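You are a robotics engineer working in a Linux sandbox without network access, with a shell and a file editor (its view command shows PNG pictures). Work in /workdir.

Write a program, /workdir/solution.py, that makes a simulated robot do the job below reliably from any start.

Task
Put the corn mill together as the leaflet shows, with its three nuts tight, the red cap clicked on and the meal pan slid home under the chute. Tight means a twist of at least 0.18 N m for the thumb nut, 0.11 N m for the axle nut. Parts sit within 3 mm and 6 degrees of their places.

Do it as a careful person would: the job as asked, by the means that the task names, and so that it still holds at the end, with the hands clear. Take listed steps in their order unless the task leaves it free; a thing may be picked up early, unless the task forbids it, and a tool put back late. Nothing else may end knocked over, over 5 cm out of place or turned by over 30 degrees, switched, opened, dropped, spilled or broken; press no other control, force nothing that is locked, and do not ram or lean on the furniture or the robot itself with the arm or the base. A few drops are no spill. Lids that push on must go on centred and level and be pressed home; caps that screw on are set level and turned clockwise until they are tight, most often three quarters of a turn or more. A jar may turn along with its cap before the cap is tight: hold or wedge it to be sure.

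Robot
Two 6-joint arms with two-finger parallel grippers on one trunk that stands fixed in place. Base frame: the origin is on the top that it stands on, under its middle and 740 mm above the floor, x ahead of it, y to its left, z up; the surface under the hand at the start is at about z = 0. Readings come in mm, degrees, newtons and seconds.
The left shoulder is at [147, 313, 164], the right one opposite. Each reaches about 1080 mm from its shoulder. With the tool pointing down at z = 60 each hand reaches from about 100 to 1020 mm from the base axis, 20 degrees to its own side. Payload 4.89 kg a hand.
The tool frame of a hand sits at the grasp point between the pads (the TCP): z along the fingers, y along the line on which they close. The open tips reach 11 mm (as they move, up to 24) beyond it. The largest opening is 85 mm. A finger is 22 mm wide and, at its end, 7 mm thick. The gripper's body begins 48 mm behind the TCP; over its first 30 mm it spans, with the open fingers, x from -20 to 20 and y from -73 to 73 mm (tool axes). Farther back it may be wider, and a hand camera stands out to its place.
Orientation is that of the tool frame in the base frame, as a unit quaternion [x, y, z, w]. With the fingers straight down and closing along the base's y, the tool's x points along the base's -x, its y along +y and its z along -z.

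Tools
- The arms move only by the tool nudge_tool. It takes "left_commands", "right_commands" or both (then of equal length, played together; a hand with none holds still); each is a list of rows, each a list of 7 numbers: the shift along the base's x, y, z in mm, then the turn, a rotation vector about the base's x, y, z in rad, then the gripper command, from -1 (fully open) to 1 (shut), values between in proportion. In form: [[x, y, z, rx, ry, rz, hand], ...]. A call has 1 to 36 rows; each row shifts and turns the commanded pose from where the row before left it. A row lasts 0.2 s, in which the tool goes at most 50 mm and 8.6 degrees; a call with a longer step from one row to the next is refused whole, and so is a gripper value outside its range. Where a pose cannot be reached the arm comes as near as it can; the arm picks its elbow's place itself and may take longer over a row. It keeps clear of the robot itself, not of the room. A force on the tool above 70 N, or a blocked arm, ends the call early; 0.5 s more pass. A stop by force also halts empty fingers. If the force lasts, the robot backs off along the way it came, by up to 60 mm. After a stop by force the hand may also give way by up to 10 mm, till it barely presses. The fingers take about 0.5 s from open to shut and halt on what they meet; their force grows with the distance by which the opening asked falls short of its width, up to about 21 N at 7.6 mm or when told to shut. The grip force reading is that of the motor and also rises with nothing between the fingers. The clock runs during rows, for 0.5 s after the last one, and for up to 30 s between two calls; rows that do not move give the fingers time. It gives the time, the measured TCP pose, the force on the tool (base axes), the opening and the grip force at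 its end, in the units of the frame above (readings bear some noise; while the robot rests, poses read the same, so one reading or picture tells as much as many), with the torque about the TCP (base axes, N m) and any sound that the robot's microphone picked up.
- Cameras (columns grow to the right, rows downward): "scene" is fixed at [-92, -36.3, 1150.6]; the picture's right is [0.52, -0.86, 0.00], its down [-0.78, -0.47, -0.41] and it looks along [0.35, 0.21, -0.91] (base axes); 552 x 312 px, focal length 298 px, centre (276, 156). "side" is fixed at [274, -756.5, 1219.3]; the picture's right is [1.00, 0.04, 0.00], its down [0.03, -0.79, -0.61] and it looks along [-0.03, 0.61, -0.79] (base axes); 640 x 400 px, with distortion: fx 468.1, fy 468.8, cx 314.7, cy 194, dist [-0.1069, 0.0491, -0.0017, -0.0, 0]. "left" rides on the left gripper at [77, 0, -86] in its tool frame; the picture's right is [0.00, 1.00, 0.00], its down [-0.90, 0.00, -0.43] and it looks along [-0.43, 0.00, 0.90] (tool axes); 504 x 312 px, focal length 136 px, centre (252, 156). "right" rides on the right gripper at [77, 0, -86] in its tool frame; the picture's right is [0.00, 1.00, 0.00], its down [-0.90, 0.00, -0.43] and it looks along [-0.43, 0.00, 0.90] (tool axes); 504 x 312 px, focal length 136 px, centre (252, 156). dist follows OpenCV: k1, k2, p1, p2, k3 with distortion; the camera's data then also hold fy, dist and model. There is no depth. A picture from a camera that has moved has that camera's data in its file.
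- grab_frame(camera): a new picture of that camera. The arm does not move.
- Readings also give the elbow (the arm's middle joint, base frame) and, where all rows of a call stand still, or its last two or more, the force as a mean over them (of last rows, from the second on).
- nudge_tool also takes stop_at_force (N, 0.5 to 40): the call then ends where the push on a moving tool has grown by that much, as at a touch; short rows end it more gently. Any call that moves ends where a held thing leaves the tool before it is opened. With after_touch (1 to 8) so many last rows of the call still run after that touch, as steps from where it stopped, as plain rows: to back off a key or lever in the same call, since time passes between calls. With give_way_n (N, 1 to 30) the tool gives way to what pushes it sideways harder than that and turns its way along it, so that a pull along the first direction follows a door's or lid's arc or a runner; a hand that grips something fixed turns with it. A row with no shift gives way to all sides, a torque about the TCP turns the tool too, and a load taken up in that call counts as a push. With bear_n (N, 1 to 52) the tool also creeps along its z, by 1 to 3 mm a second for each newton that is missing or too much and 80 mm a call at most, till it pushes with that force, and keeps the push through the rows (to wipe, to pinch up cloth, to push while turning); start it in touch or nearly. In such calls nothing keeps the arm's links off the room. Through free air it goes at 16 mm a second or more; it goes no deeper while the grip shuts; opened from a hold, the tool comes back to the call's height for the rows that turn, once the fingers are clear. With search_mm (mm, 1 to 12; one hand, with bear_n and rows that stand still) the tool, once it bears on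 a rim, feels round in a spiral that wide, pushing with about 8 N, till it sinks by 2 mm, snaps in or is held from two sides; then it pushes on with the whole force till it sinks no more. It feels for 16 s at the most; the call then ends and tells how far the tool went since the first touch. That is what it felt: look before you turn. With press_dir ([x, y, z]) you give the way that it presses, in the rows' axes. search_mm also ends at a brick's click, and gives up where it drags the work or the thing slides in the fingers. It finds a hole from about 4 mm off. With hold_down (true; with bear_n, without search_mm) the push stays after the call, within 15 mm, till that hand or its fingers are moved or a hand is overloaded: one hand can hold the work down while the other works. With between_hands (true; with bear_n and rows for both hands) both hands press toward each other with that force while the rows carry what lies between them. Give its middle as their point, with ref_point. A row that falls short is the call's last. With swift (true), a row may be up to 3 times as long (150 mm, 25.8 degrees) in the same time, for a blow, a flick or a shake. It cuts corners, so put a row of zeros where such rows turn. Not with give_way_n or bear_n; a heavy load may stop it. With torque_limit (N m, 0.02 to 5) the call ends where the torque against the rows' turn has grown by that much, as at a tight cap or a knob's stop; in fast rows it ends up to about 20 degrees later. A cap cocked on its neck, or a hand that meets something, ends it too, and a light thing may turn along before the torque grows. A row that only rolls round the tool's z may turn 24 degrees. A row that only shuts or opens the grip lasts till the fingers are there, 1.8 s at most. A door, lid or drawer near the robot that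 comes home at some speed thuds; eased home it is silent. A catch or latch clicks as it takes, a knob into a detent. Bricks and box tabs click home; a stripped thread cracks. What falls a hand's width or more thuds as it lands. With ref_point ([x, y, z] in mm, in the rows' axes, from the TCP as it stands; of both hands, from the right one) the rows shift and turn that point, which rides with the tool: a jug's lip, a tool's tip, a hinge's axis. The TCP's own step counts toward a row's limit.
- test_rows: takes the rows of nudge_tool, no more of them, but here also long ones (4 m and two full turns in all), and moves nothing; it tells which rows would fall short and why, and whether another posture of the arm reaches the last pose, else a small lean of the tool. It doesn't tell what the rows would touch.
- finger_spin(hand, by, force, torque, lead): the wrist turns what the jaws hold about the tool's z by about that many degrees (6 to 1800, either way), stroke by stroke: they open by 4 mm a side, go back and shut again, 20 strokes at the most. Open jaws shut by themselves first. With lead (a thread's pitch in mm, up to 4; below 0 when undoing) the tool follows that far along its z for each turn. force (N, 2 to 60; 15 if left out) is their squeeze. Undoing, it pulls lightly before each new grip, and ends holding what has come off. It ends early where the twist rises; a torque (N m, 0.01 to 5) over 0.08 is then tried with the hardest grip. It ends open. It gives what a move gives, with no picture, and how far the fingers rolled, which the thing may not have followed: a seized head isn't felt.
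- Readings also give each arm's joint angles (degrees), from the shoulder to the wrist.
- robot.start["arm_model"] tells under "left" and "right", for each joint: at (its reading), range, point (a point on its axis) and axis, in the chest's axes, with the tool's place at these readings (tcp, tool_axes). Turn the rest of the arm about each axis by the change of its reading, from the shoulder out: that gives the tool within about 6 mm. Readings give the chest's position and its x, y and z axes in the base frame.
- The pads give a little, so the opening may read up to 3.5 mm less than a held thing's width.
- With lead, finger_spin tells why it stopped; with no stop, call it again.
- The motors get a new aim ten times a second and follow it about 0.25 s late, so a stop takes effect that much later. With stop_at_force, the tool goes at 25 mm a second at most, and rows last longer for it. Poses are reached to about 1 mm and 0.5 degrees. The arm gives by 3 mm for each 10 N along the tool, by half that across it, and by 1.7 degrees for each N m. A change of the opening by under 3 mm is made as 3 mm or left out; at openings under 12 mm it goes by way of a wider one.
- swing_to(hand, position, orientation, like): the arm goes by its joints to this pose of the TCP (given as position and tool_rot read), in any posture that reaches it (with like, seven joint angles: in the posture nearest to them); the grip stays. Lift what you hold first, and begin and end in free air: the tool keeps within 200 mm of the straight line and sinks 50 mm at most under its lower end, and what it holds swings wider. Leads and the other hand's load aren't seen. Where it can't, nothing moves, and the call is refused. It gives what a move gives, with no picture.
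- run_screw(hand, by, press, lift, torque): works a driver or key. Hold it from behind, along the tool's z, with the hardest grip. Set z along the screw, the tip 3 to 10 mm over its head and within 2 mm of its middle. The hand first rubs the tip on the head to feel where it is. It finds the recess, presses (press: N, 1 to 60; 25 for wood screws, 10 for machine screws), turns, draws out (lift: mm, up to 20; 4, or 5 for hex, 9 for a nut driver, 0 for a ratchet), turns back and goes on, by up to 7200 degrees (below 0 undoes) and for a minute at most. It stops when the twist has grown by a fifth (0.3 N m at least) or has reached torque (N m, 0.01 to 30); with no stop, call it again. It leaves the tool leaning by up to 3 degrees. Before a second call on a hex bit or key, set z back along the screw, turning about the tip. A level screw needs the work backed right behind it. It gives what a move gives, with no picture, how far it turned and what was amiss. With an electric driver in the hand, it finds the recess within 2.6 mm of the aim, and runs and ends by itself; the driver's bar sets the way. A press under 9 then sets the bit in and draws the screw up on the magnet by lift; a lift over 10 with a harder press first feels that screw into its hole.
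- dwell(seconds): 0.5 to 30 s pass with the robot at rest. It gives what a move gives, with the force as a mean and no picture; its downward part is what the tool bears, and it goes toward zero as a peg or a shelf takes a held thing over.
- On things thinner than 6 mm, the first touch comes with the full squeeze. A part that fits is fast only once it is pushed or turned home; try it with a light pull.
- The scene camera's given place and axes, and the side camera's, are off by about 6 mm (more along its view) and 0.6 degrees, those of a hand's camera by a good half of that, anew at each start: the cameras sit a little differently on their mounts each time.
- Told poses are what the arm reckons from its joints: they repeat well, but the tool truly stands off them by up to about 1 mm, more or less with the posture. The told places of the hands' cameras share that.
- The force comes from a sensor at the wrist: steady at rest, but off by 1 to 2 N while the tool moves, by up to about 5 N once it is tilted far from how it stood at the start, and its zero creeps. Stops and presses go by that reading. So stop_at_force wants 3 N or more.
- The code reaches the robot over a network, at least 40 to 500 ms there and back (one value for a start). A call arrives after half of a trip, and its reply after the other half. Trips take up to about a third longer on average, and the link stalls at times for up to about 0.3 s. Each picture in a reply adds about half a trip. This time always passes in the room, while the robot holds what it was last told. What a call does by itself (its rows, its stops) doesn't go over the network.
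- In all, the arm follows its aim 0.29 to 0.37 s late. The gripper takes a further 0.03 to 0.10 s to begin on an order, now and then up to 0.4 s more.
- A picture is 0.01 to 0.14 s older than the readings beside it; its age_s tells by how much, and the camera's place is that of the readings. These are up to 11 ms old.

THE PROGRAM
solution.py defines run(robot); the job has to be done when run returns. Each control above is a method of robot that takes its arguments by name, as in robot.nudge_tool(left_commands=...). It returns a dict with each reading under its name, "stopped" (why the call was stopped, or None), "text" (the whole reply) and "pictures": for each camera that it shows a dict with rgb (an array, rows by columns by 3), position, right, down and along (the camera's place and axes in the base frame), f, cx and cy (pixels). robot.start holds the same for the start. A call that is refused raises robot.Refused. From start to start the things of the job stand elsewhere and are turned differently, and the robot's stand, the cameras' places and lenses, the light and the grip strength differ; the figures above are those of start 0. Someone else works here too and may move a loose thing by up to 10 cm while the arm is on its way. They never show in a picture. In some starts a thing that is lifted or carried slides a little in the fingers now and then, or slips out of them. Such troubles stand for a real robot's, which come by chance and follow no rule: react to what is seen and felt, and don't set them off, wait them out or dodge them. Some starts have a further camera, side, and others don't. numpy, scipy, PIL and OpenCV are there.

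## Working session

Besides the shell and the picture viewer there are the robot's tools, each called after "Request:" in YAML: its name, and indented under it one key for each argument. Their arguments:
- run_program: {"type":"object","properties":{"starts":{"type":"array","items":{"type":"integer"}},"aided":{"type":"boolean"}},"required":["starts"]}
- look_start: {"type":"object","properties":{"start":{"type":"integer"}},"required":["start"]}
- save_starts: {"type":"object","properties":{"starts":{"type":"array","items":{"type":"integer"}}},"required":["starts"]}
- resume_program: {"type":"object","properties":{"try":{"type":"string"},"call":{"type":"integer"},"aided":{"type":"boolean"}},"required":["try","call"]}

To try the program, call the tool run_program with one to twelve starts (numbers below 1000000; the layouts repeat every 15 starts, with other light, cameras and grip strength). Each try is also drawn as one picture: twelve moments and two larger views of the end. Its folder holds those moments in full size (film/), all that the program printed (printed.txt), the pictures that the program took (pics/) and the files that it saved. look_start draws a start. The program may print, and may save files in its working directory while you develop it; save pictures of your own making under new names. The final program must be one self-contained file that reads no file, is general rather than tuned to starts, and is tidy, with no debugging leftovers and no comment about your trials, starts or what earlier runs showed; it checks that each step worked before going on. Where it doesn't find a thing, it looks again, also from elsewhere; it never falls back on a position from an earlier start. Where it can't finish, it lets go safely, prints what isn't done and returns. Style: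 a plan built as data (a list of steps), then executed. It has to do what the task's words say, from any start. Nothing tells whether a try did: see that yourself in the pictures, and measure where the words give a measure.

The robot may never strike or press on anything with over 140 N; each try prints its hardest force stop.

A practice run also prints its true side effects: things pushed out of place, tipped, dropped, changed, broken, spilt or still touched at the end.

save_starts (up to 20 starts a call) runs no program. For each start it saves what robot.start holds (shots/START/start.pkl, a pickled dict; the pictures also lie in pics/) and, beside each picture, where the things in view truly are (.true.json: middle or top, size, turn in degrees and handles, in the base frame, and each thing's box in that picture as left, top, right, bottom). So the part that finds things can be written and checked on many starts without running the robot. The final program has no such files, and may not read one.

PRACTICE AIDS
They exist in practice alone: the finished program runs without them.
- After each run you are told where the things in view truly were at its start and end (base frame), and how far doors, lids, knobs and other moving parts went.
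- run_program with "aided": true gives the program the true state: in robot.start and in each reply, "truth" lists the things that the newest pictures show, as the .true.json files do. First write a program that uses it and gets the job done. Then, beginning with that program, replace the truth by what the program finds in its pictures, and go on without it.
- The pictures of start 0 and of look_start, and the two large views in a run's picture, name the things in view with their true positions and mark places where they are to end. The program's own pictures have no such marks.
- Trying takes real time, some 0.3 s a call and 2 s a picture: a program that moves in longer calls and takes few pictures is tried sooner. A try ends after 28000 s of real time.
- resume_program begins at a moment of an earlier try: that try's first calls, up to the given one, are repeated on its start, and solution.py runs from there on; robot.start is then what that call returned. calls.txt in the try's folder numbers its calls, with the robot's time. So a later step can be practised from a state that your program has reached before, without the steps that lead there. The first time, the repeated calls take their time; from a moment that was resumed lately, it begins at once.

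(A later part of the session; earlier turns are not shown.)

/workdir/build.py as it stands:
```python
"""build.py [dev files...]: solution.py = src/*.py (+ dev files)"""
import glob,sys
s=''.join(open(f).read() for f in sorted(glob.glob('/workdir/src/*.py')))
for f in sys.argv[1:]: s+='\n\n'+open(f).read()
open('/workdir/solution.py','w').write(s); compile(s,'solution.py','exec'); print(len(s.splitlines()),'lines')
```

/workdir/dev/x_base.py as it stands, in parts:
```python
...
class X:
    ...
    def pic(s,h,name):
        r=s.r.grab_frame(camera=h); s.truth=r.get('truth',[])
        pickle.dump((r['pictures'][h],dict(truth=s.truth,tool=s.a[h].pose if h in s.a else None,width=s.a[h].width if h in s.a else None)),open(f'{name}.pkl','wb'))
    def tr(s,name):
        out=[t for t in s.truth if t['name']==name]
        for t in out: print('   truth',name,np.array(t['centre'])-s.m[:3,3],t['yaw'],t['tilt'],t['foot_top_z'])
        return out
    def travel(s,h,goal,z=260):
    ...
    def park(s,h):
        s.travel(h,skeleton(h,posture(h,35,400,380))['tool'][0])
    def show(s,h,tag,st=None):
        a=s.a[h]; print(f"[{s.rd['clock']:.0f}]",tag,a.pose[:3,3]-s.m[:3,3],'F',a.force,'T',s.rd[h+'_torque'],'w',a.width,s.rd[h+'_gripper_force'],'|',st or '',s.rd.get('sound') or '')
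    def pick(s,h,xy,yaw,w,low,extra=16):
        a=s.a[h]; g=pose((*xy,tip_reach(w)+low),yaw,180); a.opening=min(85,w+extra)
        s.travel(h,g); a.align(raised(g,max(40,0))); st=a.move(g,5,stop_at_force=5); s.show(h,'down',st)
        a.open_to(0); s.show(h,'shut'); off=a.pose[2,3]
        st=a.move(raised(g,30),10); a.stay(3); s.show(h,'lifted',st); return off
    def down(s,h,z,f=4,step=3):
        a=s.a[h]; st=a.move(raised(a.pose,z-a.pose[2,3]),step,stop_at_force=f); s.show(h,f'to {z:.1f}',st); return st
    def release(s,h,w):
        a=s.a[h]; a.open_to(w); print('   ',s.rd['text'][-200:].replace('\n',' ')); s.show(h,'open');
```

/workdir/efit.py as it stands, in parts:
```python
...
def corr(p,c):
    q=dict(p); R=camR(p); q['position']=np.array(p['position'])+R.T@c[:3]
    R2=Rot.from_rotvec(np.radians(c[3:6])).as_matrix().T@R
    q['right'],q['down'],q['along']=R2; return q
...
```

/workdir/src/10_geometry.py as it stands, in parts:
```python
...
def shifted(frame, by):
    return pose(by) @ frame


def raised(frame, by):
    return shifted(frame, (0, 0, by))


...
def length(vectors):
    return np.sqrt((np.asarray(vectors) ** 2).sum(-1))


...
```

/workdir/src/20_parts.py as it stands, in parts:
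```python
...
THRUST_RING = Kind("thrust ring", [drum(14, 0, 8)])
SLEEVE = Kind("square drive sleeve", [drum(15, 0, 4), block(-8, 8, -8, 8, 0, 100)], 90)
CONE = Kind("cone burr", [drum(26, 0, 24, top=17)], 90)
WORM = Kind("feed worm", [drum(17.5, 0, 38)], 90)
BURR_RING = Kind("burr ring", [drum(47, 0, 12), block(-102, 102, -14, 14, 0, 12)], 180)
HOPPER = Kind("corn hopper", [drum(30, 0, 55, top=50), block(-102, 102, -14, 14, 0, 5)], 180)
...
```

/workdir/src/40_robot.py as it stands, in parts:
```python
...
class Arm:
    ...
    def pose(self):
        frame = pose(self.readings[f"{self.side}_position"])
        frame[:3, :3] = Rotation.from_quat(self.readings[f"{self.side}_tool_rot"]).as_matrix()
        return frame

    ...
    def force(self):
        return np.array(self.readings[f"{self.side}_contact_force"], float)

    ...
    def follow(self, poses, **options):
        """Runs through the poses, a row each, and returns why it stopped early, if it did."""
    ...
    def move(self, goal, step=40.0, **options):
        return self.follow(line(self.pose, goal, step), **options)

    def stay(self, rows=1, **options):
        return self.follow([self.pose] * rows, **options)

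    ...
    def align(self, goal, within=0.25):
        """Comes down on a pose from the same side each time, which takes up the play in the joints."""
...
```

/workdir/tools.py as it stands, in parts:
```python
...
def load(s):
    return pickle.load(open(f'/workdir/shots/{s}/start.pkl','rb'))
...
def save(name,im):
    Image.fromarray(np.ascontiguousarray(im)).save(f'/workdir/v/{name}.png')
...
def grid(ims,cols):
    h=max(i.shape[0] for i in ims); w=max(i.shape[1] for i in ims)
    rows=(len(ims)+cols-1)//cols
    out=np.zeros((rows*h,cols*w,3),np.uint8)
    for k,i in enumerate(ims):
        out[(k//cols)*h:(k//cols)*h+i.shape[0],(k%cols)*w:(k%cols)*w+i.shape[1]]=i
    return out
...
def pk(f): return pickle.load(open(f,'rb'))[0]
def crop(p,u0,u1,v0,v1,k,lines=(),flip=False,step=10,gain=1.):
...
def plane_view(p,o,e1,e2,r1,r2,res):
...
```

View /workdir/runs/010_start14/film.png

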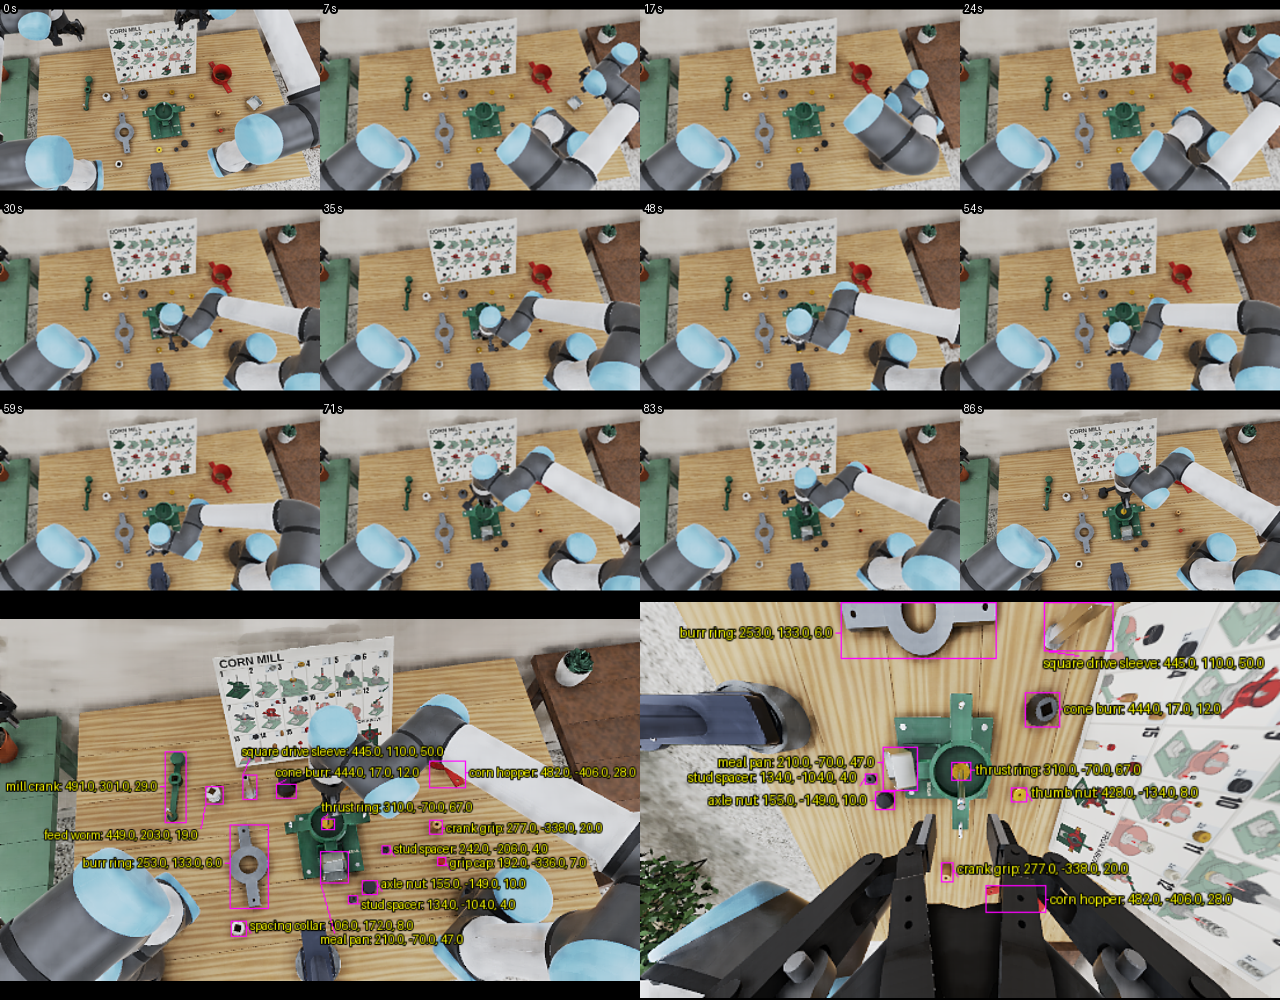

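```bash
cd /workdir; cat runs/010_start14/calls.txt | tr '\n' ';' | head -c 2500; python -c "
from tools import *
save('a',grid([pk(f'runs/010_start14/{n}.pkl')['rgb'] for n in 'pan0 pan1 pan2 pan3 pan5 ring0 ring1 ring2 ring3 ring4 ring5'.split()],3))"
```

```text
1 2.3 s nudge_tool;2 4.9 s nudge_tool;3 7.1 s nudge_tool;4 7.3 s grab_frame;5 8.5 s nudge_tool;6 9.5 s nudge_tool;7 12.3 s nudge_tool;8 13.7 s nudge_tool;9 15.0 s nudge_tool;10 17.4 s nudge_tool;11 19.2 s nudge_tool;12 20.5 s nudge_tool;13 21.9 s nudge_tool;14 22.1 s grab_frame;15 23.9 s nudge_tool;16 28.0 s nudge_tool;17 29.8 s nudge_tool;18 31.4 s nudge_tool;19 32.8 s nudge_tool;20 34.2 s nudge_tool;21 34.3 s grab_frame;22 35.5 s nudge_tool;23 35.7 s grab_frame;24 36.7 s nudge_tool;25 37.9 s nudge_tool;26 38.0 s grab_frame;27 39.3 s nudge_tool;28 40.5 s nudge_tool;29 40.6 s grab_frame;30 42.1 s nudge_tool;31 47.9 s nudge_tool;32 48.1 s grab_frame;33 49.4 s nudge_tool;34 51.2 s nudge_tool;35 54.1 s nudge_tool;36 56.6 s nudge_tool;37 57.8 s nudge_tool;38 59.2 s nudge_tool;39 60.6 s nudge_tool;40 60.7 s grab_frame;41 63.0 s nudge_tool;42 71.0 s nudge_tool;43 72.7 s nudge_tool;44 74.3 s nudge_tool;45 75.7 s nudge_tool;46 77.0 s nudge_tool;47 77.2 s grab_frame;48 82.8 s nudge_tool;49 83.0 s grab_frame;50 84.3 s nudge_tool;51 84.5 s grab_frame;52 85.9 s nudge_tool;53 86.1 s grab_frame;
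```

View /workdir/v/a.png

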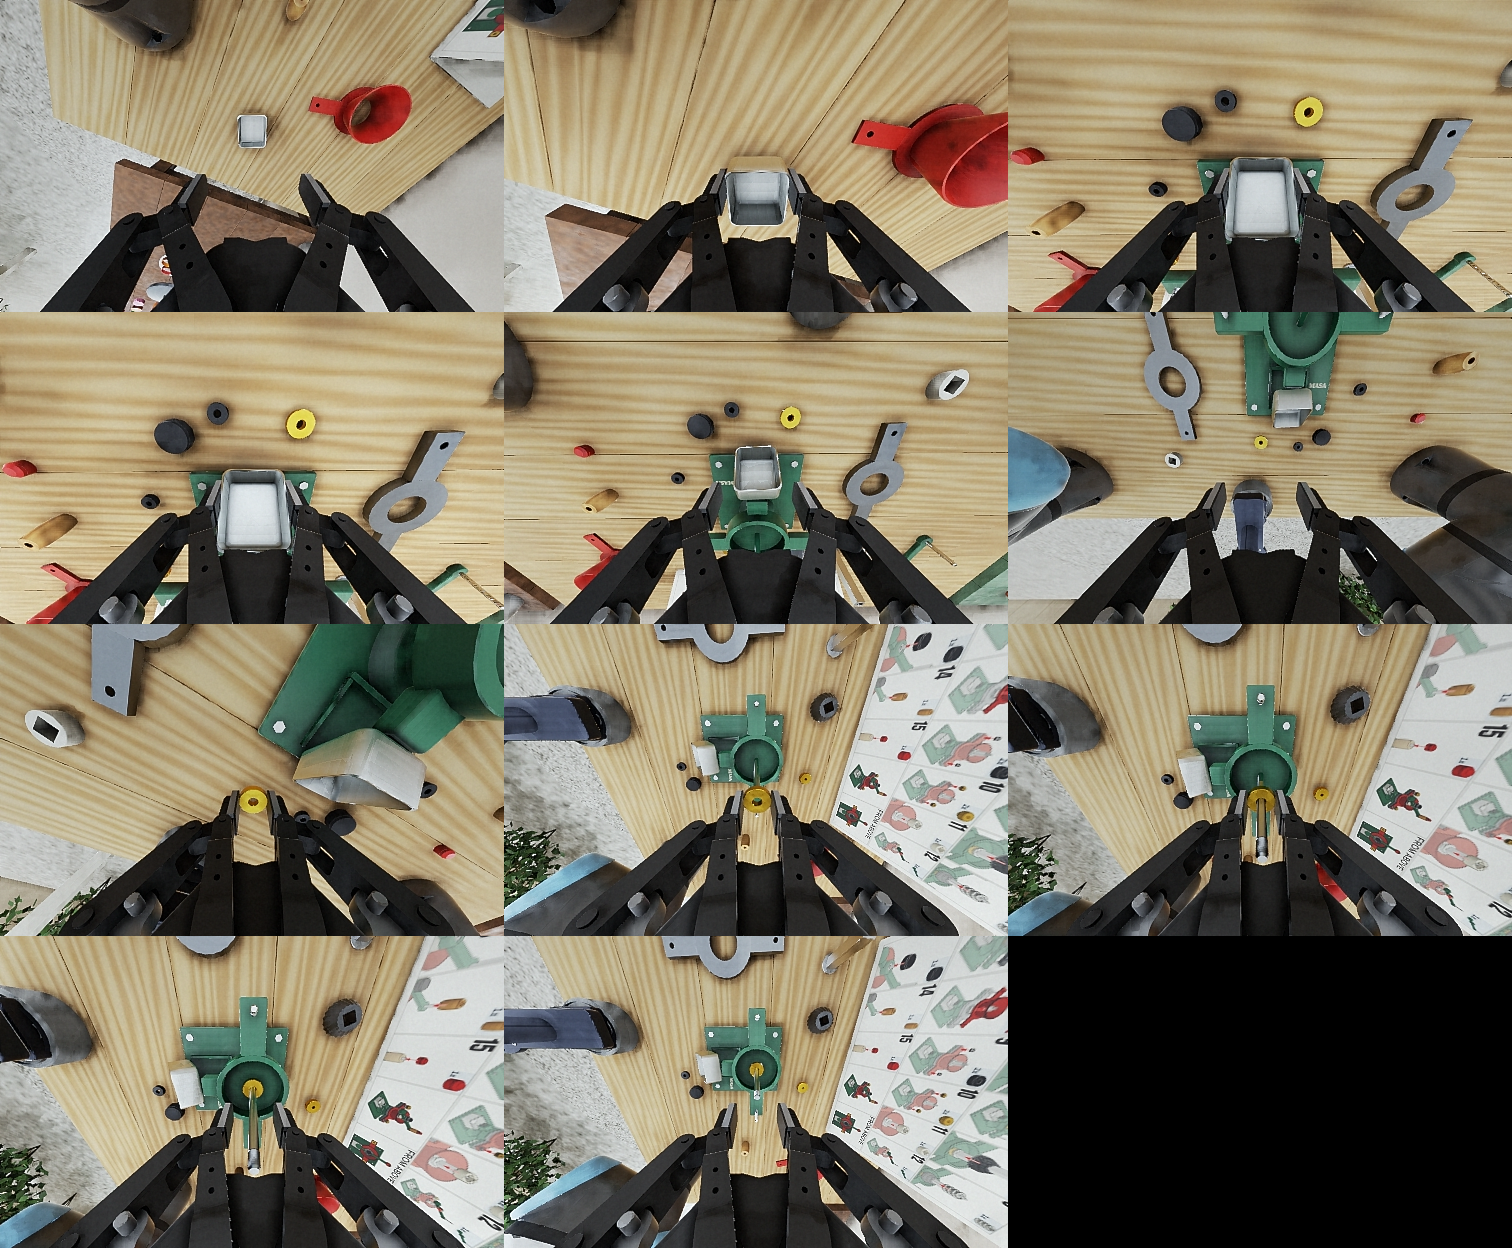

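```bash
cd /workdir; cat >> dev/x_base.py <<'E'
    def find(s,h,name,xy,yaw,tag):
        s.travel(h,pose((*xy,200),yaw,180),200); s.pic(h,tag+'0')
        return min(s.tr(name),key=lambda t:length(np.array(t['centre'][:2])-xy))
    def live(s,name):
        s.truth=s.rd.get('truth',s.truth); return s.tr(name)
    def thread(s,h,name,tag,goal,top,end,off,f=4):
        a=s.a[h]; s.travel(h,raised(goal,top+off+20),200); a.align(raised(goal,top+off+4)); s.show(h,'over'); s.pic(h,tag+'2'); s.tr(name)
        st=s.down(h,end+off,f); s.live(name); return st
E
cat > dev/x1.py <<'E'
def run(robot):
    x=X(robot,(309.4,-70.3)); m=x.m; t0=time.time()
    x.park('right'); h='left'; a=x.a[h]
    n='square drive sleeve'; t=x.find(h,n,(445,110),0,'sl')
    off=x.pick(h,t['centre'][:2],t['yaw']-90,16,75,24); x.pic(h,'sl1'); x.tr(n)
    x.thread(h,n,'sl',m@pose((0,0,0),0,180),185.5,68,off)
    x.pic(h,'sl3'); x.tr(n); x.release(h,30); a.move(raised(a.pose,60)); x.pic(h,'sl4'); x.tr(n); print(time.time()-t0)
    n='cone burr'; t=x.find(h,n,(444,17),25,'co')
    off=x.pick(h,t['centre'][:2],t['yaw'],52,1.5,14); x.pic(h,'co1'); x.tr(n)
    x.thread(h,n,'co',m@pose((0,0,0),0,180),185.5,122,off)
    x.pic(h,'co3'); x.tr(n); x.release(h,62); a.move(raised(a.pose,90)); x.pic(h,'co4'); x.tr(n); x.tr('square drive sleeve'); print(time.time()-t0)
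    n='feed worm'; t=x.find(h,n,(449,203),-36,'wo')
    off=x.pick(h,t['centre'][:2],t['yaw'],35,20,16); x.pic(h,'wo1'); x.tr(n)
    x.thread(h,n,'wo',m@pose((0,0,0),0,180),185.5,96,off)
    x.pic(h,'wo3'); x.tr(n); x.release(h,47); a.move(raised(a.pose,90)); x.pic(h,'wo4'); x.tr(n); x.tr('square drive sleeve'); print(time.time()-t0)
    n='burr ring'; t=x.find(h,n,(190,130),3,'bu'); P=pose((*t['centre'][:2],0),t['yaw']); G=pose((-62,0,0),0,180)
    off=x.pick(h,(P@G)[:2,3],t['yaw'],28,1.5,16); x.pic(h,'bu1'); x.tr(n); a.stay(10); x.live(n); x.show(h,'held')
E
python build.py dev/x_base.py dev/x1.py
```

```text
533 lines
```

Request:
resume_program:
  try: "runs/010_start14"
  call: 53
  aided: true

```text
start 14: the program ran to its end; ended at 199 s after 80 calls; force stops 0; side effects: cmill ring is still touched; picture: runs/011_start14/film.png
truly, at the start (base frame, mm): thrust ring middle [144.0, -22.0, 4.0], turned 157.0 degrees; square drive sleeve middle [445.0, 110.0, 50.0], turned 84.0 degrees; cone burr middle [444.0, 17.0, 12.0], turned 25.0 degrees; feed worm middle [449.0, 203.0, 19.0], turned -36.0 degrees; burr ring middle [253.0, 133.0, 6.0], turned 3.0 degrees; corn hopper middle [482.0, -406.0, 28.0], turned 17.0 degrees; stud spacer middle [134.0, -104.0, 4.0], turned 95.0 degrees; stud spacer middle [242.0, -206.0, 4.0], turned 164.0 degrees; spacing collar middle [106.0, 172.0, 8.0], turned 72.0 degrees; mill crank middle [491.0, 301.0, 29.0], turned 172.0 degrees; crank grip middle [277.0, -338.0, 20.0], turned -119.0 degrees; meal pan middle [302.0, -534.0, 16.0], turned -153.0 degrees; thumb nut middle [392.0, -230.0, 8.0], turned 7.0 degrees; thumb nut middle [428.0, -134.0, 8.0], turned 136.0 degrees; grip cap middle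 [192.0, -336.0, 7.0], turned -129.0 degrees; axle nut middle [155.0, -149.0, 10.0], turned -176.0 degrees
truly, at the end (base frame, mm): thrust ring middle [310.0, -70.0, 67.0], turned -141.0 degrees; square drive sleeve middle [311.0, -70.0, 121.0], turned 49.0 degrees; cone burr middle [306.0, -74.0, 181.0], turned -1.0 degrees; feed worm middle [306.0, -75.0, 213.0], turned -5.0 degrees; burr ring middle [253.0, 133.0, 37.0], turned 3.0 degrees; corn hopper middle [482.0, -406.0, 28.0], turned 17.0 degrees; stud spacer middle [134.0, -104.0, 4.0], turned 95.0 degrees; stud spacer middle [242.0, -206.0, 4.0], turned 164.0 degrees; spacing collar middle [106.0, 172.0, 8.0], turned 72.0 degrees; mill crank middle [491.0, 301.0, 29.0], turned 172.0 degrees; crank grip middle [277.0, -338.0, 20.0], turned -119.0 degrees; meal pan middle [210.0, -70.0, 47.0], turned -88.0 degrees; thumb nut middle [392.0, -230.0, 8.0], turned 7.0 degrees; thumb nut middle [428.0, -134.0, 8.0], turned 136.0 degrees; grip cap middle [192.0, -336.0, 7.0], turned -129.0 degrees; axle nut middle [155.0, -149.0, 10.0], turned -176.0 degrees
lies on the row's line, as far along as the tool got 
   truth cone burr [  0.6   0.3 183. ] 0.0 0 [171.0, 195.0]
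   truth cone burr [  0.6   0.3 183. ] 0.0 0 [171.0, 195.0]
    ] right_elbow: [-8.9, -363.1, 580.2] left joints allow a turn about the tool's z of: [220.0, -120.0] chest position: [-0.1, -0.2, 164.0] chest axes: [[1.0, 0.0, 0.0], [0.0, 1.0, 0.0], [0.0, 0.0, 1.0]]
[146] open [  0.1   0.  192.9] F [ 0.3  0.6 -0.2] T [-0.08, 0.05, 0.01] w 62.3 0.1 |  
   truth cone burr [ -3.4  -3.7 181. ] -2.0 13 [161.0, 201.0]
   truth square drive sleeve [  1.6   0.3 121. ] 48.0 0 [71.0, 171.0]
86.82639265060425
   truth feed worm [139.6 273.3  19. ] -36.0 0 [0.0, 38.0]
[161] down [140.1 273.4  42.7] F [0.2 0.5 0.1] T [-0.05, 0.02, 0.01] w 51.1 0.1 |  
[163] shut [140.  273.5  42.8] F [ 0.   0.4 -0.3] T [-0.04, 0.01, 0.01] w 34.9 33.7 |  
[166] lifted [139.7 273.4  73.2] F [ 0.1  0.  -0.9] T [0.01, 0.02, -0.02] w 34.9 34.0 |  
   truth feed worm [139.6 273.3  49. ] -36.0 0 [30.0, 69.0]
[174] over [  0.2   0.5 235.3] F [ 3.6 12.4 29.2] T [0.61, -0.01, -0.04] w 35.3 34.0 |  
   truth feed worm [  0.6   1.3 214. ] 0.0 4 [193.0, 234.0]
[176] to 138.8 [ -0.3   0.9 219.9] F [ 0.   0.6 -0.8] T [-0.07, 0.02, -0.01] w 34.9 33.4 | stopped in row 7 (left hand): the force on the tool changed by as much as was asked; the commanded pose now lies on the row's line, as far along as the tool got 
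   truth feed worm [  2.6   1.3 217. ] -1.0 0 [198.0, 236.0]
   truth feed worm [  2.6   1.3 217. ] -1.0 0 [198.0, 236.0]
    ] right_elbow: [-8.9, -363.1, 580.2] left joints allow a turn about the tool's z of: [220.0, -120.0] chest position: [-0.1, -0.2, 164.0] chest axes: [[1.0, 0.0, 0.0], [0.0, 1.0, 0.0], [0.0, 0.0, 1.0]]
[178] open [ -0.2   0.9 220.4] F [ 0.   0.3 -0.4] T [-0.04, 0.01, -0.02] w 47.5 0.1 |  
   truth feed worm [ -3.4  -4.7 213. ] -5.0 13 [189.0, 237.0]
   truth square drive sleeve [  1.6   0.3 121. ] 49.0 0 [71.0, 171.0]
136.26239013671875
   truth burr ring [-56.4 203.3   6. ] 3.0 0 [0.0, 12.0]
[191] down [-118.2  199.8   24.4] F [0.5 0.6 0.1] T [-0.07, 0.07, 0.01] w 44.3 0.0 |  
[193] shut [-118.4  199.8   24.5] F [-0.5  0.5  0.5] T [0.01, -0.3, 0.09] w 28.1 33.5 |  
[196] lifted [-119.   200.1   55.6] F [ 0.3  0.3 -2.7] T [-0.04, 0.21, -0.02] w 28.1 33.6 |  
   truth burr ring [-56.4 203.3  37. ] 3.0 1 [30.0, 44.0]
   truth burr ring [-56.4 203.3  37. ] 3.0 1 [30.0, 44.0]
[199] held [-119.   200.1   55.6] F [ 0.2  0.2 -2.3] T [-0.03, 0.2, -0.01] w 28.1 33.6 |
```

```bash
cd /workdir; cut -c1-220 runs/011_start14/printed.txt | head -32; python -c "
from tools import *
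save('a',grid([pk(f'runs/011_start14/{n}.pkl')['rgb'] for n in 'sl0 sl1 sl2 sl3 sl4 co1 co2 co3 co4 wo1 bu0 bu1'.split()],3))"
```

```text
   truth square drive sleeve [135.6 180.3  50. ] 84.0 0 [0.0, 100.0]
[101] down [135.7 180.3  99.6] F [ 0.4 -0.1  0. ] T [0.03, 0.07, 0.0] w 40.0 0.0 |  
[103] shut [135.8 180.6  99.9] F [0.  0.7 0.7] T [0.04, 0.01, 0.01] w 15.8 33.6 |  
[105] lifted [135.7 179.6 128.7] F [ 0.   0.1 -1.7] T [-0.01, 0.01, -0.02] w 15.8 34.0 |  
   truth square drive sleeve [135.6 180.3  79. ] 84.0 1 [29.0, 129.0]
[113] over [ -0.5   0.4 289.4] F [ 0.   0.3 -1.7] T [-0.02, 0.0, -0.01] w 15.8 33.5 |  
   truth square drive sleeve [ -0.4   0.3 239. ] 90.0 0 [189.0, 290.0]
[116] to 167.9 [ -0.7   0.2 272.3] F [ 0.3 -0.3 -1.7] T [0.04, 0.03, 0.01] w 15.8 33.6 | stopped in row 8 (left hand): the force on the tool changed by as much as was asked; the commanded pose now lies on the row's line,
   truth square drive sleeve [ -0.4   0.3 223. ] 90.0 0 [173.0, 273.0]
   truth square drive sleeve [ -0.4   0.3 223. ] 90.0 0 [173.0, 273.0]
    ] right_elbow: [-8.9, -363.1, 580.2] left joints allow a turn about the tool's z of: [220.0, -120.0] chest position: [-0.1, -0.2, 164.0] chest axes: [[1.0, 0.0, 0.0], [0.0, 1.0, 0.0], [0.0, 0.0, 1.0]]
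[117] open [ -0.6   0.1 272.3] F [ 0.5 -0.2  0. ] T [0.04, 0.07, 0.01] w 29.5 0.1 |  
   truth square drive sleeve [  1.6   0.3 121. ] 48.0 0 [71.0, 171.0]
47.22156262397766
   truth cone burr [134.6  87.3  12. ] 25.0 0 [0.0, 24.0]
[131] down [134.   87.1  21.2] F [0.3 0.4 0.4] T [-0.05, 0.04, 0.01] w 66.2 0.1 |  
[133] shut [134.9  87.   21.6] F [-0.3  0.7  0.7] T [-0.07, 0.05, -0.01] w 51.8 33.8 |  
[136] lifted [134.5  87.1  52.1] F [ 0.1  0.2 -2.7] T [-0.02, 0.02, -0.01] w 51.8 33.7 |  
   truth cone burr [134.6  87.3  43. ] 25.0 0 [31.0, 55.0]
[142] over [ -0.2   0.  211.2] F [ 0.5  0.2 -2.3] T [-0.02, 0.08, 0.0] w 51.8 33.3 |  
   truth cone burr [ -0.4   0.3 202. ] 0.0 0 [190.0, 214.0]
[145] to 143.6 [  0.1   0.  192.7] F [ 0.4  0.3 -2.2] T [-0.03, 0.05, 0.01] w 51.8 33.5 | stopped in row 9 (left hand): the force on the tool changed by as much as was asked; the commanded pose now lies on the row's line
   truth cone burr [  0.6   0.3 183. ] 0.0 0 [171.0, 195.0]
   truth cone burr [  0.6   0.3 183. ] 0.0 0 [171.0, 195.0]
    ] right_elbow: [-8.9, -363.1, 580.2] left joints allow a turn about the tool's z of: [220.0, -120.0] chest position: [-0.1, -0.2, 164.0] chest axes: [[1.0, 0.0, 0.0], [0.0, 1.0, 0.0], [0.0, 0.0, 1.0]]
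[146] open [  0.1   0.  192.9] F [ 0.3  0.6 -0.2] T [-0.08, 0.05, 0.01] w 62.3 0.1 |  
   truth cone burr [ -3.4  -3.7 181. ] -2.0 13 [161.0, 201.0]
   truth square drive sleeve [  1.6   0.3 121. ] 48.0 0 [71.0, 171.0]
86.82639265060425
   truth feed worm [139.6 273.3  19. ] -36.0 0 [0.0, 38.0]
[161] down [140.1 273.4  42.7] F [0.2 0.5 0.1] T [-0.05, 0.02, 0.01] w 51.1 0.1 |  
[163] shut [140.  273.5  42.8] F [ 0.   0.4 -0.3] T [-0.04, 0.01, 0.01] w 34.9 33.7 |  
```

View /workdir/v/a.png

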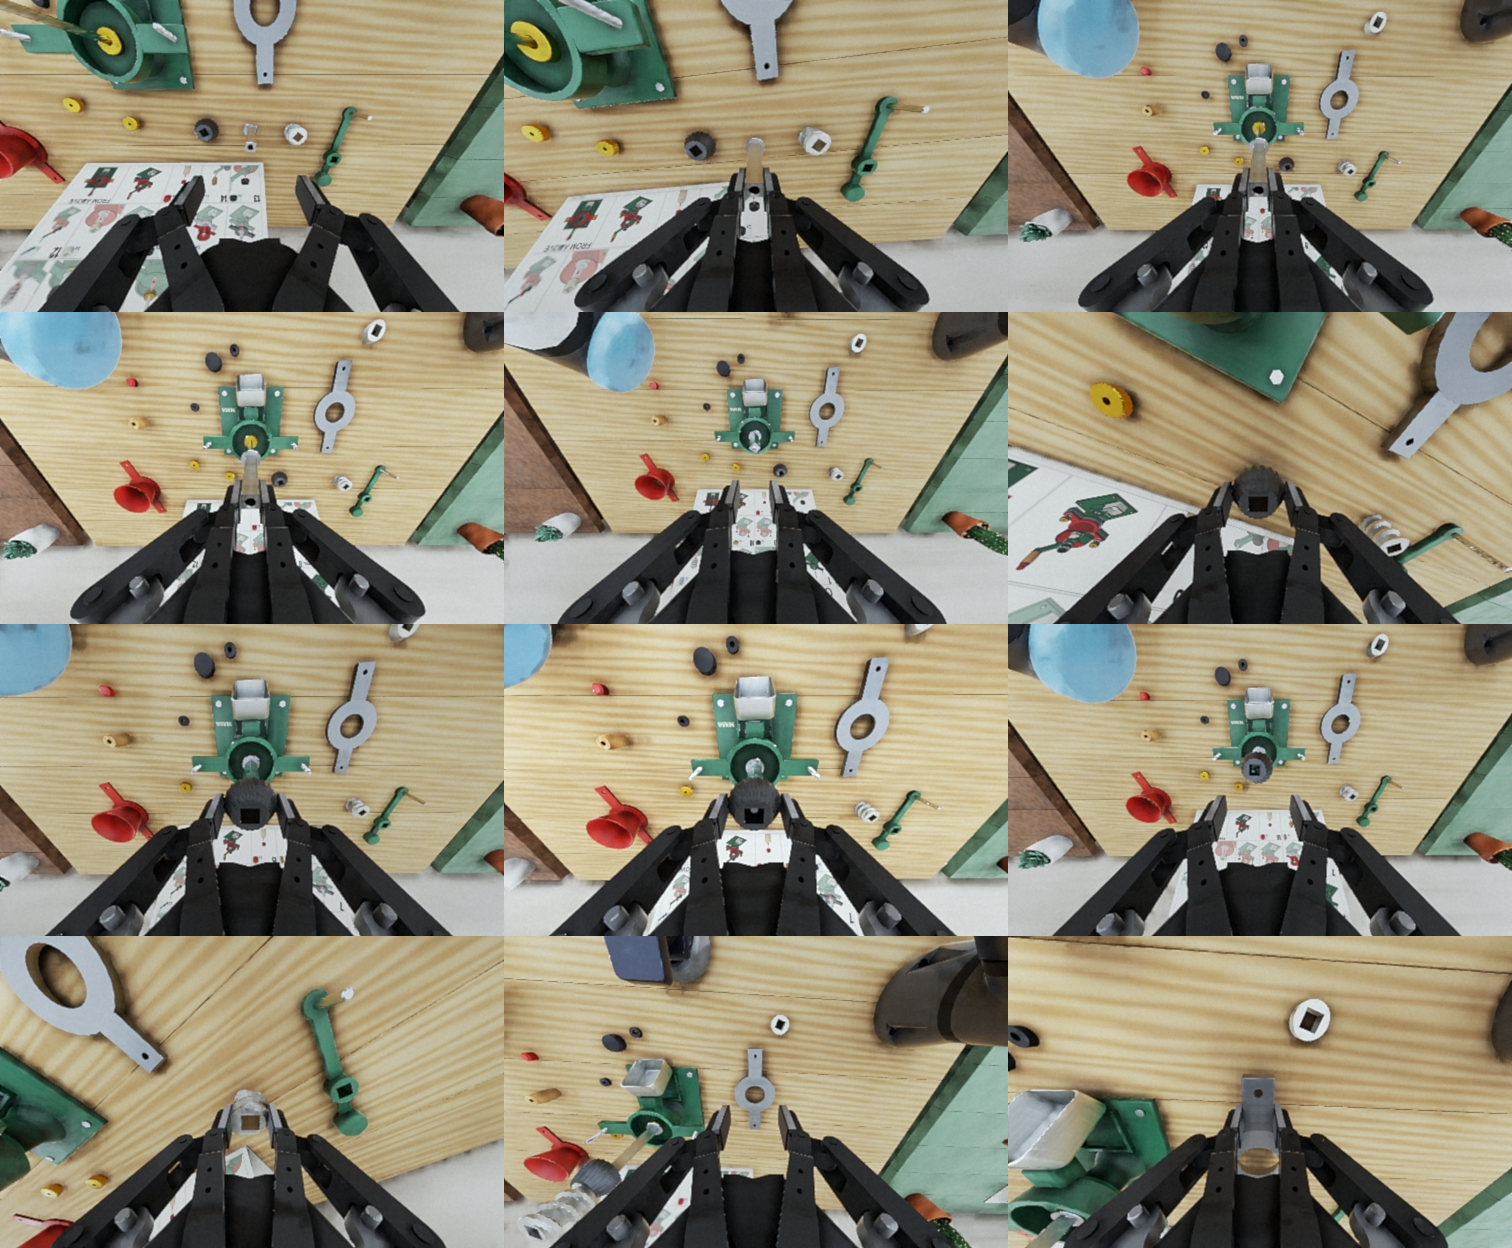

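```bash
cd /workdir; cat > t1.py <<'E'
from efit import *
X=pickle.load(open('millfit.pkl','rb')); CAL={'left':X[24:30],'right':X[35:41]}
ims=[]
for f,h in (('010_start14/ring4','right'),('010_start14/ring5','right'),('011_start14/sl0','left')):
    p=corr(pk(f'runs/{f}.pkl'),CAL[h]); o=np.array([310.3,-70.3,0]); v=p['position']-o; v[2]=0; v/=np.linalg.norm(v)
    ims.append(plane_view(p,o+[0,0,200],np.cross([0,0,1],v),np.array([0,0,-1.]),(-25,25),(0,150),1/6))
p=corr(pk('runs/011_start14/sl0.pkl'),CAL['left']); o=np.array([310.3,-70.3+88,0]); v=p['position']-o; v[2]=0; v/=np.linalg.norm(v)
ims.append(plane_view(p,o+[0,0,200],np.cross([0,0,1],v),np.array([0,0,-1.]),(-25,25),(0,150),1/6))
for f,b in (('011_start14/co1',(215,290,135,215)),('011_start14/sl1',(215,290,130,220))):
    ims.append(crop(pk(f'runs/{f}.pkl'),*b,6,gain=1.8,step=1000))
save('a',np.hstack([grid(ims[:4],4),grid(ims[4:],1)[:900] if 0 else np.vstack([ims[4][:450],ims[5][:450]])]))
E
python t1.py
```

```text
(no output)
```

View /workdir/v/a.png

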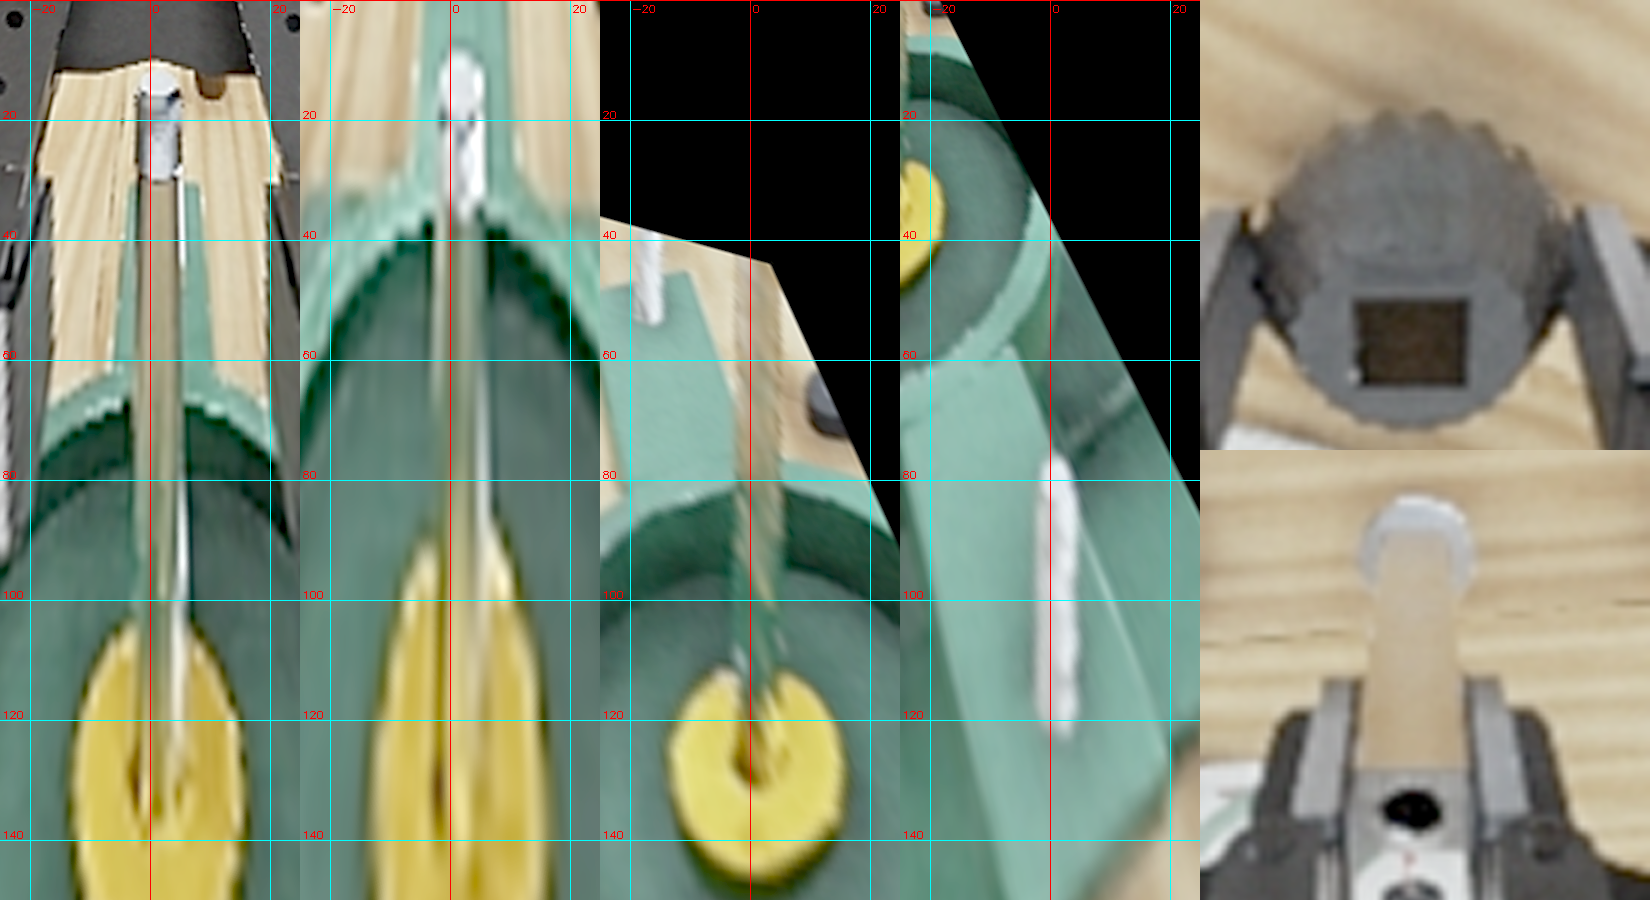

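```bash
cd /workdir; sed -n 54,80p runs/011_start14/calls.txt | tr '\n' ';'; cat >> dev/x_base.py <<'E'
    def said(s):
        t=s.rd['text']; print('   >>',t[:t.find('clock')].replace('\n',' ')[:600])
    def play(s,h,d=2.5):
        a=s.a[h]; p=a.pose
        for ax in (0,1):
            out=[]
            for k in (-1,-.66,-.33,0,.33,.66,1):
                v=np.zeros(3); v[ax]=k*d; a.follow([shifted(p,v)]*3); out.append(f'{a.pose[ax,3]-s.m[ax,3]:.1f}:{a.force[ax]:.1f}')
            print('   play','xy'[ax],out)
        a.move(p)
E
cat > dev/x1.py <<'E'
def run(robot):
    x=X(robot,(309.4,-70.3)); m=x.m; t0=time.time(); h='left'; a=x.a[h]; a.opening=0
    n='square drive sleeve'; off=99.9; x.show(h,'start')
    st=a.stay(3,bear_n=8,search_mm=3); x.show(h,'search',st); x.said(); x.live(n)
    st=x.down(h,100+off); x.live(n); x.play(h,1.8)
    st=x.down(h,68+off); x.live(n); x.pic(h,'sl3'); x.tr(n); x.release(h,30); a.move(raised(a.pose,60)); x.pic(h,'sl4'); x.tr(n); print(time.time()-t0)
    n='cone burr'; t=x.find(h,n,(444,17),25,'co')
    off=x.pick(h,t['centre'][:2],t['yaw'],52,1.5,14)
    st=x.thread(h,n,'co',m@pose((0,0,0),0,180),185.5,150,off)
    if st:
        st=a.stay(3,bear_n=8,search_mm=3); x.show(h,'search',st); x.said(); x.live(n)
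    x.play(h,1.8); x.down(h,105+off); x.live(n);  x.tr('square drive sleeve');
    x.pic(h,'co3'); x.tr(n); x.release(h,62); a.move(raised(a.pose,90)); x.pic(h,'co4'); x.tr(n); x.tr('square drive sleeve'); print(time.time()-t0)
E
python build.py dev/x_base.py dev/x1.py
```

```text
54 87.1 s nudge_tool;55 90.8 s nudge_tool;56 94.1 s nudge_tool;57 94.3 s grab_frame;58 95.6 s nudge_tool;59 96.6 s nudge_tool;60 98.9 s nudge_tool;61 101.4 s nudge_tool;62 102.6 s nudge_tool;63 104.0 s nudge_tool;64 105.4 s nudge_tool;65 105.5 s grab_frame;66 106.8 s nudge_tool;67 109.0 s nudge_tool;68 110.3 s nudge_tool;69 111.7 s nudge_tool;70 113.1 s nudge_tool;71 113.3 s grab_frame;72 115.7 s nudge_tool;73 115.8 s grab_frame;74 117.1 s nudge_tool;75 118.3 s nudge_tool;76 118.5 s grab_frame;77 120.6 s nudge_tool;78 120.7 s grab_frame;79 122.0 s nudge_tool;80 123.0 s nudge_tool;539 lines
```

Request:
resume_program:
  try: "runs/011_start14"
  call: 72
  aided: true

```text
start 14: the program ran to its end; ended at 203 s after 58 calls; force stops 0; side effects: none; picture: runs/012_start14/film.png
truly, at the start (base frame, mm): thrust ring middle [144.0, -22.0, 4.0], turned 157.0 degrees; square drive sleeve middle [445.0, 110.0, 50.0], turned 84.0 degrees; cone burr middle [444.0, 17.0, 12.0], turned 25.0 degrees; feed worm middle [449.0, 203.0, 19.0], turned -36.0 degrees; burr ring middle [253.0, 133.0, 6.0], turned 3.0 degrees; corn hopper middle [482.0, -406.0, 28.0], turned 17.0 degrees; stud spacer middle [134.0, -104.0, 4.0], turned 95.0 degrees; stud spacer middle [242.0, -206.0, 4.0], turned 164.0 degrees; spacing collar middle [106.0, 172.0, 8.0], turned 72.0 degrees; mill crank middle [491.0, 301.0, 29.0], turned 172.0 degrees; crank grip middle [277.0, -338.0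, 20.0], turned -119.0 degrees; meal pan middle [302.0, -534.0, 16.0], turned -153.0 degrees; thumb nut middle [392.0, -230.0, 8.0], turned 7.0 degrees; thumb nut middle [428.0, -134.0, 8.0], turned 136.0 degrees; grip cap middle [192.0, -336.0, 7.0], turned -129.0 degrees; axle nut middle [155.0, -149.0, 10.0], turned -176.0 degrees
truly, at the end (base frame, mm): thrust ring middle [310.0, -70.0, 67.0], turned -141.0 degrees; square drive sleeve middle [310.0, -70.0, 121.0], turned 90.0 degrees; cone burr middle [310.0, -69.0, 86.0], turned 0.0 degrees; feed worm middle [449.0, 203.0, 19.0], turned -36.0 degrees; burr ring middle [253.0, 133.0, 6.0], turned 3.0 degrees; corn hopper middle [482.0, -406.0, 28.0], turned 17.0 degrees; stud spacer middle [134.0, -104.0, 4.0], turned 95.0 degrees; stud spacer middle [242.0, -206.0, 4.0], turned 164.0 degrees; spacing collar middle [106.0, 172.0, 8.0], turned 72.0 degrees; mill crank middle [491.0, 301.0, 29.0], turned 172.0 degrees; crank grip middle [277.0, -338.0, 20.0], turned -119.0 degrees; meal pan middle [210.0, -70.0, 47.0], turned -88.0 degrees; thumb nut middle [392.0, -230.0, 8.0], turned 7.0 degrees; thumb nut middle [428.0, -134.0, 8.0], turned 136.0 degrees; grip cap middle [192.0, -336.0, 7.0], turned -129.0 degrees; axle nut middle [155.0, -149.0, 10.0], turned -176.0 degrees
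8:7.8', '-0.5:4.7', '-0.5:1.0', '0.8:-2.2']
[150] to 167.9 [  0.4   0.2 170.7] F [ 0.2  0.4 -1.4] T [-0.06, 0.02, 0.01] w 15.8 33.6 | stopped in row 11 (left hand): the force on the tool changed by as much as was asked; the commanded pose now lies on the row's line, as far along as the tool got 
   truth square drive sleeve [  0.6   0.3 121. ] 90.0 0 [71.0, 171.0]
   truth square drive sleeve [  0.6   0.3 121. ] 90.0 0 [71.0, 171.0]
    ] right_elbow: [-9.2, -363.0, 580.1] left joints allow a turn about the tool's z of: [220.0, -120.0] chest position: [-0.1, -0.2, 164.0] chest axes: [[1.0, 0.0, 0.0], [0.0, 1.0, 0.0], [0.0, 0.0, 1.0]]
[151] open [  0.5   0.2 170.7] F [0.2 0.4 0.1] T [-0.05, 0.02, 0.01] w 29.5 0.0 |  
   truth square drive sleeve [  0.6   1.3 121. ] 90.0 0 [71.0, 171.0]
73.88875985145569
   truth cone burr [134.6  87.3  12. ] 25.0 0 [0.0, 24.0]
[162] down [134.3  87.1  21.7] F [-0.1  0.2 -0.2] T [-0.03, -0.01, 0.01] w 66.2 0.0 |  
[164] shut [134.3  87.1  22. ] F [ 1.1  0.4 -0.5] T [-0.09, 0.04, 0.01] w 51.8 33.3 |  
[167] lifted [134.6  87.1  52.2] F [ 0.3  0.3 -2.8] T [-0.03, 0.04, -0.02] w 51.8 33.6 |  
[174] over [ -0.2   0.3 211.5] F [ 0.3  0.2 -2.3] T [-0.03, 0.04, 0.0] w 51.8 33.4 |  
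   truth cone burr [ -0.4   0.3 202. ] 1.0 0 [189.0, 214.0]
[178] to 172.0 [  0.1   0.3 172.8] F [ 0.6  0.1 -2.4] T [0.01, 0.04, 0.0] w 51.8 33.4 |  
   truth cone burr [ -0.4   0.3 163. ] 1.0 0 [151.0, 175.0]
   play x ['-0.1:5.7', '-0.2:10.3', '-0.2:10.0', '-0.2:9.7', '0.1:6.2', '-0.1:3.1', '0.6:0.1']
   play y ['-0.6:0.9', '-1.0:3.6', '-0.8:0.2', '0.2:0.2', '0.9:0.2', '0.8:-0.1', '1.0:-6.3']
[200] to 127.0 [  0.    0.8 168. ] F [ 0.6 -3.1 -2.9] T [-0.15, 0.09, 0.0] w 51.8 33.5 | stopped in row 4 (left hand): the force on the tool changed by as much as was asked; the commanded pose now lies on the row's line, as far along as the tool got 
   truth cone burr [ -0.4   1.3 158. ] 0.0 0 [146.0, 170.0]
   truth square drive sleeve [  0.6   1.3 121. ] 90.0 0 [71.0, 171.0]
   truth cone burr [ -0.4   1.3 158. ] 0.0 0 [146.0, 170.0]
    ] right_elbow: [-9.2, -363.0, 580.1] left joints allow a turn about the tool's z of: [220.0, -120.0] chest position: [-0.1, -0.2, 164.0] chest axes: [[1.0, 0.0, 0.0], [0.0, 1.0, 0.0], [0.0, 0.0, 1.0]]
[201] open [ -0.9   2.1 168.3] F [ 0.2  0.2 -0.1] T [-0.01, 0.04, -0.01] w 62.3 0.1 |  
   truth cone burr [ 0.6  1.3 86. ] 0.0 0 [74.0, 98.0]
   truth square drive sleeve [  0.6   0.3 121. ] 90.0 0 [71.0, 171.0]
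159.834627866745
```

```bash
cd /workdir; cut -c1-420 runs/012_start14/printed.txt | sed 's/the force on the tool changed.*//'
```

```text
[116] start [ -0.5   0.2 272.6] F [ 0.3 -0.3 -1.7] T [0.04, 0.03, 0.01] w 15.8 34.3 |  
[125] search [  0.1  -0.4 192.4] F [ 0.2  0.4 -1.4] T [-0.06, 0.03, 0.01] w 15.8 33.6 |  
   >> 
   truth square drive sleeve [  0.6   0.3 143. ] 90.0 0 [93.0, 193.0]
[126] to 199.9 [  0.1  -0.4 199.8] F [ 0.3  0.4 -2. ] T [-0.07, 0.04, -0.02] w 15.8 34.0 |  
   truth square drive sleeve [ -0.4   0.3 150. ] 90.0 0 [100.0, 200.0]
   play x ['0.0:3.0', '-0.1:6.2', '-0.2:9.2', '-0.1:9.9', '0.1:6.4', '0.2:2.8', '1.1:-0.1']
   play y ['-0.7:3.5', '-0.8:8.1', '-0.6:7.0', '-0.8:7.8', '-0.5:4.7', '-0.5:1.0', '0.8:-2.2']
[150] to 167.9 [  0.4   0.2 170.7] F [ 0.2  0.4 -1.4] T [-0.06, 0.02, 0.01] w 15.8 33.6 | stopped in row 11 (left hand): 
   truth square drive sleeve [  0.6   0.3 121. ] 90.0 0 [71.0, 171.0]
   truth square drive sleeve [  0.6   0.3 121. ] 90.0 0 [71.0, 171.0]
    ] right_elbow: [-9.2, -363.0, 580.1] left joints allow a turn about the tool's z of: [220.0, -120.0] chest position: [-0.1, -0.2, 164.0] chest axes: [[1.0, 0.0, 0.0], [0.0, 1.0, 0.0], [0.0, 0.0, 1.0]]
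[151] open [  0.5   0.2 170.7] F [0.2 0.4 0.1] T [-0.05, 0.02, 0.01] w 29.5 0.0 |  
   truth square drive sleeve [  0.6   1.3 121. ] 90.0 0 [71.0, 171.0]
73.88875985145569
   truth cone burr [134.6  87.3  12. ] 25.0 0 [0.0, 24.0]
[162] down [134.3  87.1  21.7] F [-0.1  0.2 -0.2] T [-0.03, -0.01, 0.01] w 66.2 0.0 |  
[164] shut [134.3  87.1  22. ] F [ 1.1  0.4 -0.5] T [-0.09, 0.04, 0.01] w 51.8 33.3 |  
[167] lifted [134.6  87.1  52.2] F [ 0.3  0.3 -2.8] T [-0.03, 0.04, -0.02] w 51.8 33.6 |  
[174] over [ -0.2   0.3 211.5] F [ 0.3  0.2 -2.3] T [-0.03, 0.04, 0.0] w 51.8 33.4 |  
   truth cone burr [ -0.4   0.3 202. ] 1.0 0 [189.0, 214.0]
[178] to 172.0 [  0.1   0.3 172.8] F [ 0.6  0.1 -2.4] T [0.01, 0.04, 0.0] w 51.8 33.4 |  
   truth cone burr [ -0.4   0.3 163. ] 1.0 0 [151.0, 175.0]
   play x ['-0.1:5.7', '-0.2:10.3', '-0.2:10.0', '-0.2:9.7', '0.1:6.2', '-0.1:3.1', '0.6:0.1']
   play y ['-0.6:0.9', '-1.0:3.6', '-0.8:0.2', '0.2:0.2', '0.9:0.2', '0.8:-0.1', '1.0:-6.3']
[200] to 127.0 [  0.    0.8 168. ] F [ 0.6 -3.1 -2.9] T [-0.15, 0.09, 0.0] w 51.8 33.5 | stopped in row 4 (left hand): 
   truth cone burr [ -0.4   1.3 158. ] 0.0 0 [146.0, 170.0]
   truth square drive sleeve [  0.6   1.3 121. ] 90.0 0 [71.0, 171.0]
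   truth cone burr [ -0.4   1.3 158. ] 0.0 0 [146.0, 170.0]
    ] right_elbow: [-9.2, -363.0, 580.1] left joints allow a turn about the tool's z of: [220.0, -120.0] chest position: [-0.1, -0.2, 164.0] chest axes: [[1.0, 0.0, 0.0], [0.0, 1.0, 0.0], [0.0, 0.0, 1.0]]
[201] open [ -0.9   2.1 168.3] F [ 0.2  0.2 -0.1] T [-0.01, 0.04, -0.01] w 62.3 0.1 |  
   truth cone burr [ 0.6  1.3 86. ] 0.0 0 [74.0, 98.0]
   truth square drive sleeve [  0.6   0.3 121. ] 90.0 0 [71.0, 171.0]
159.834627866745
```

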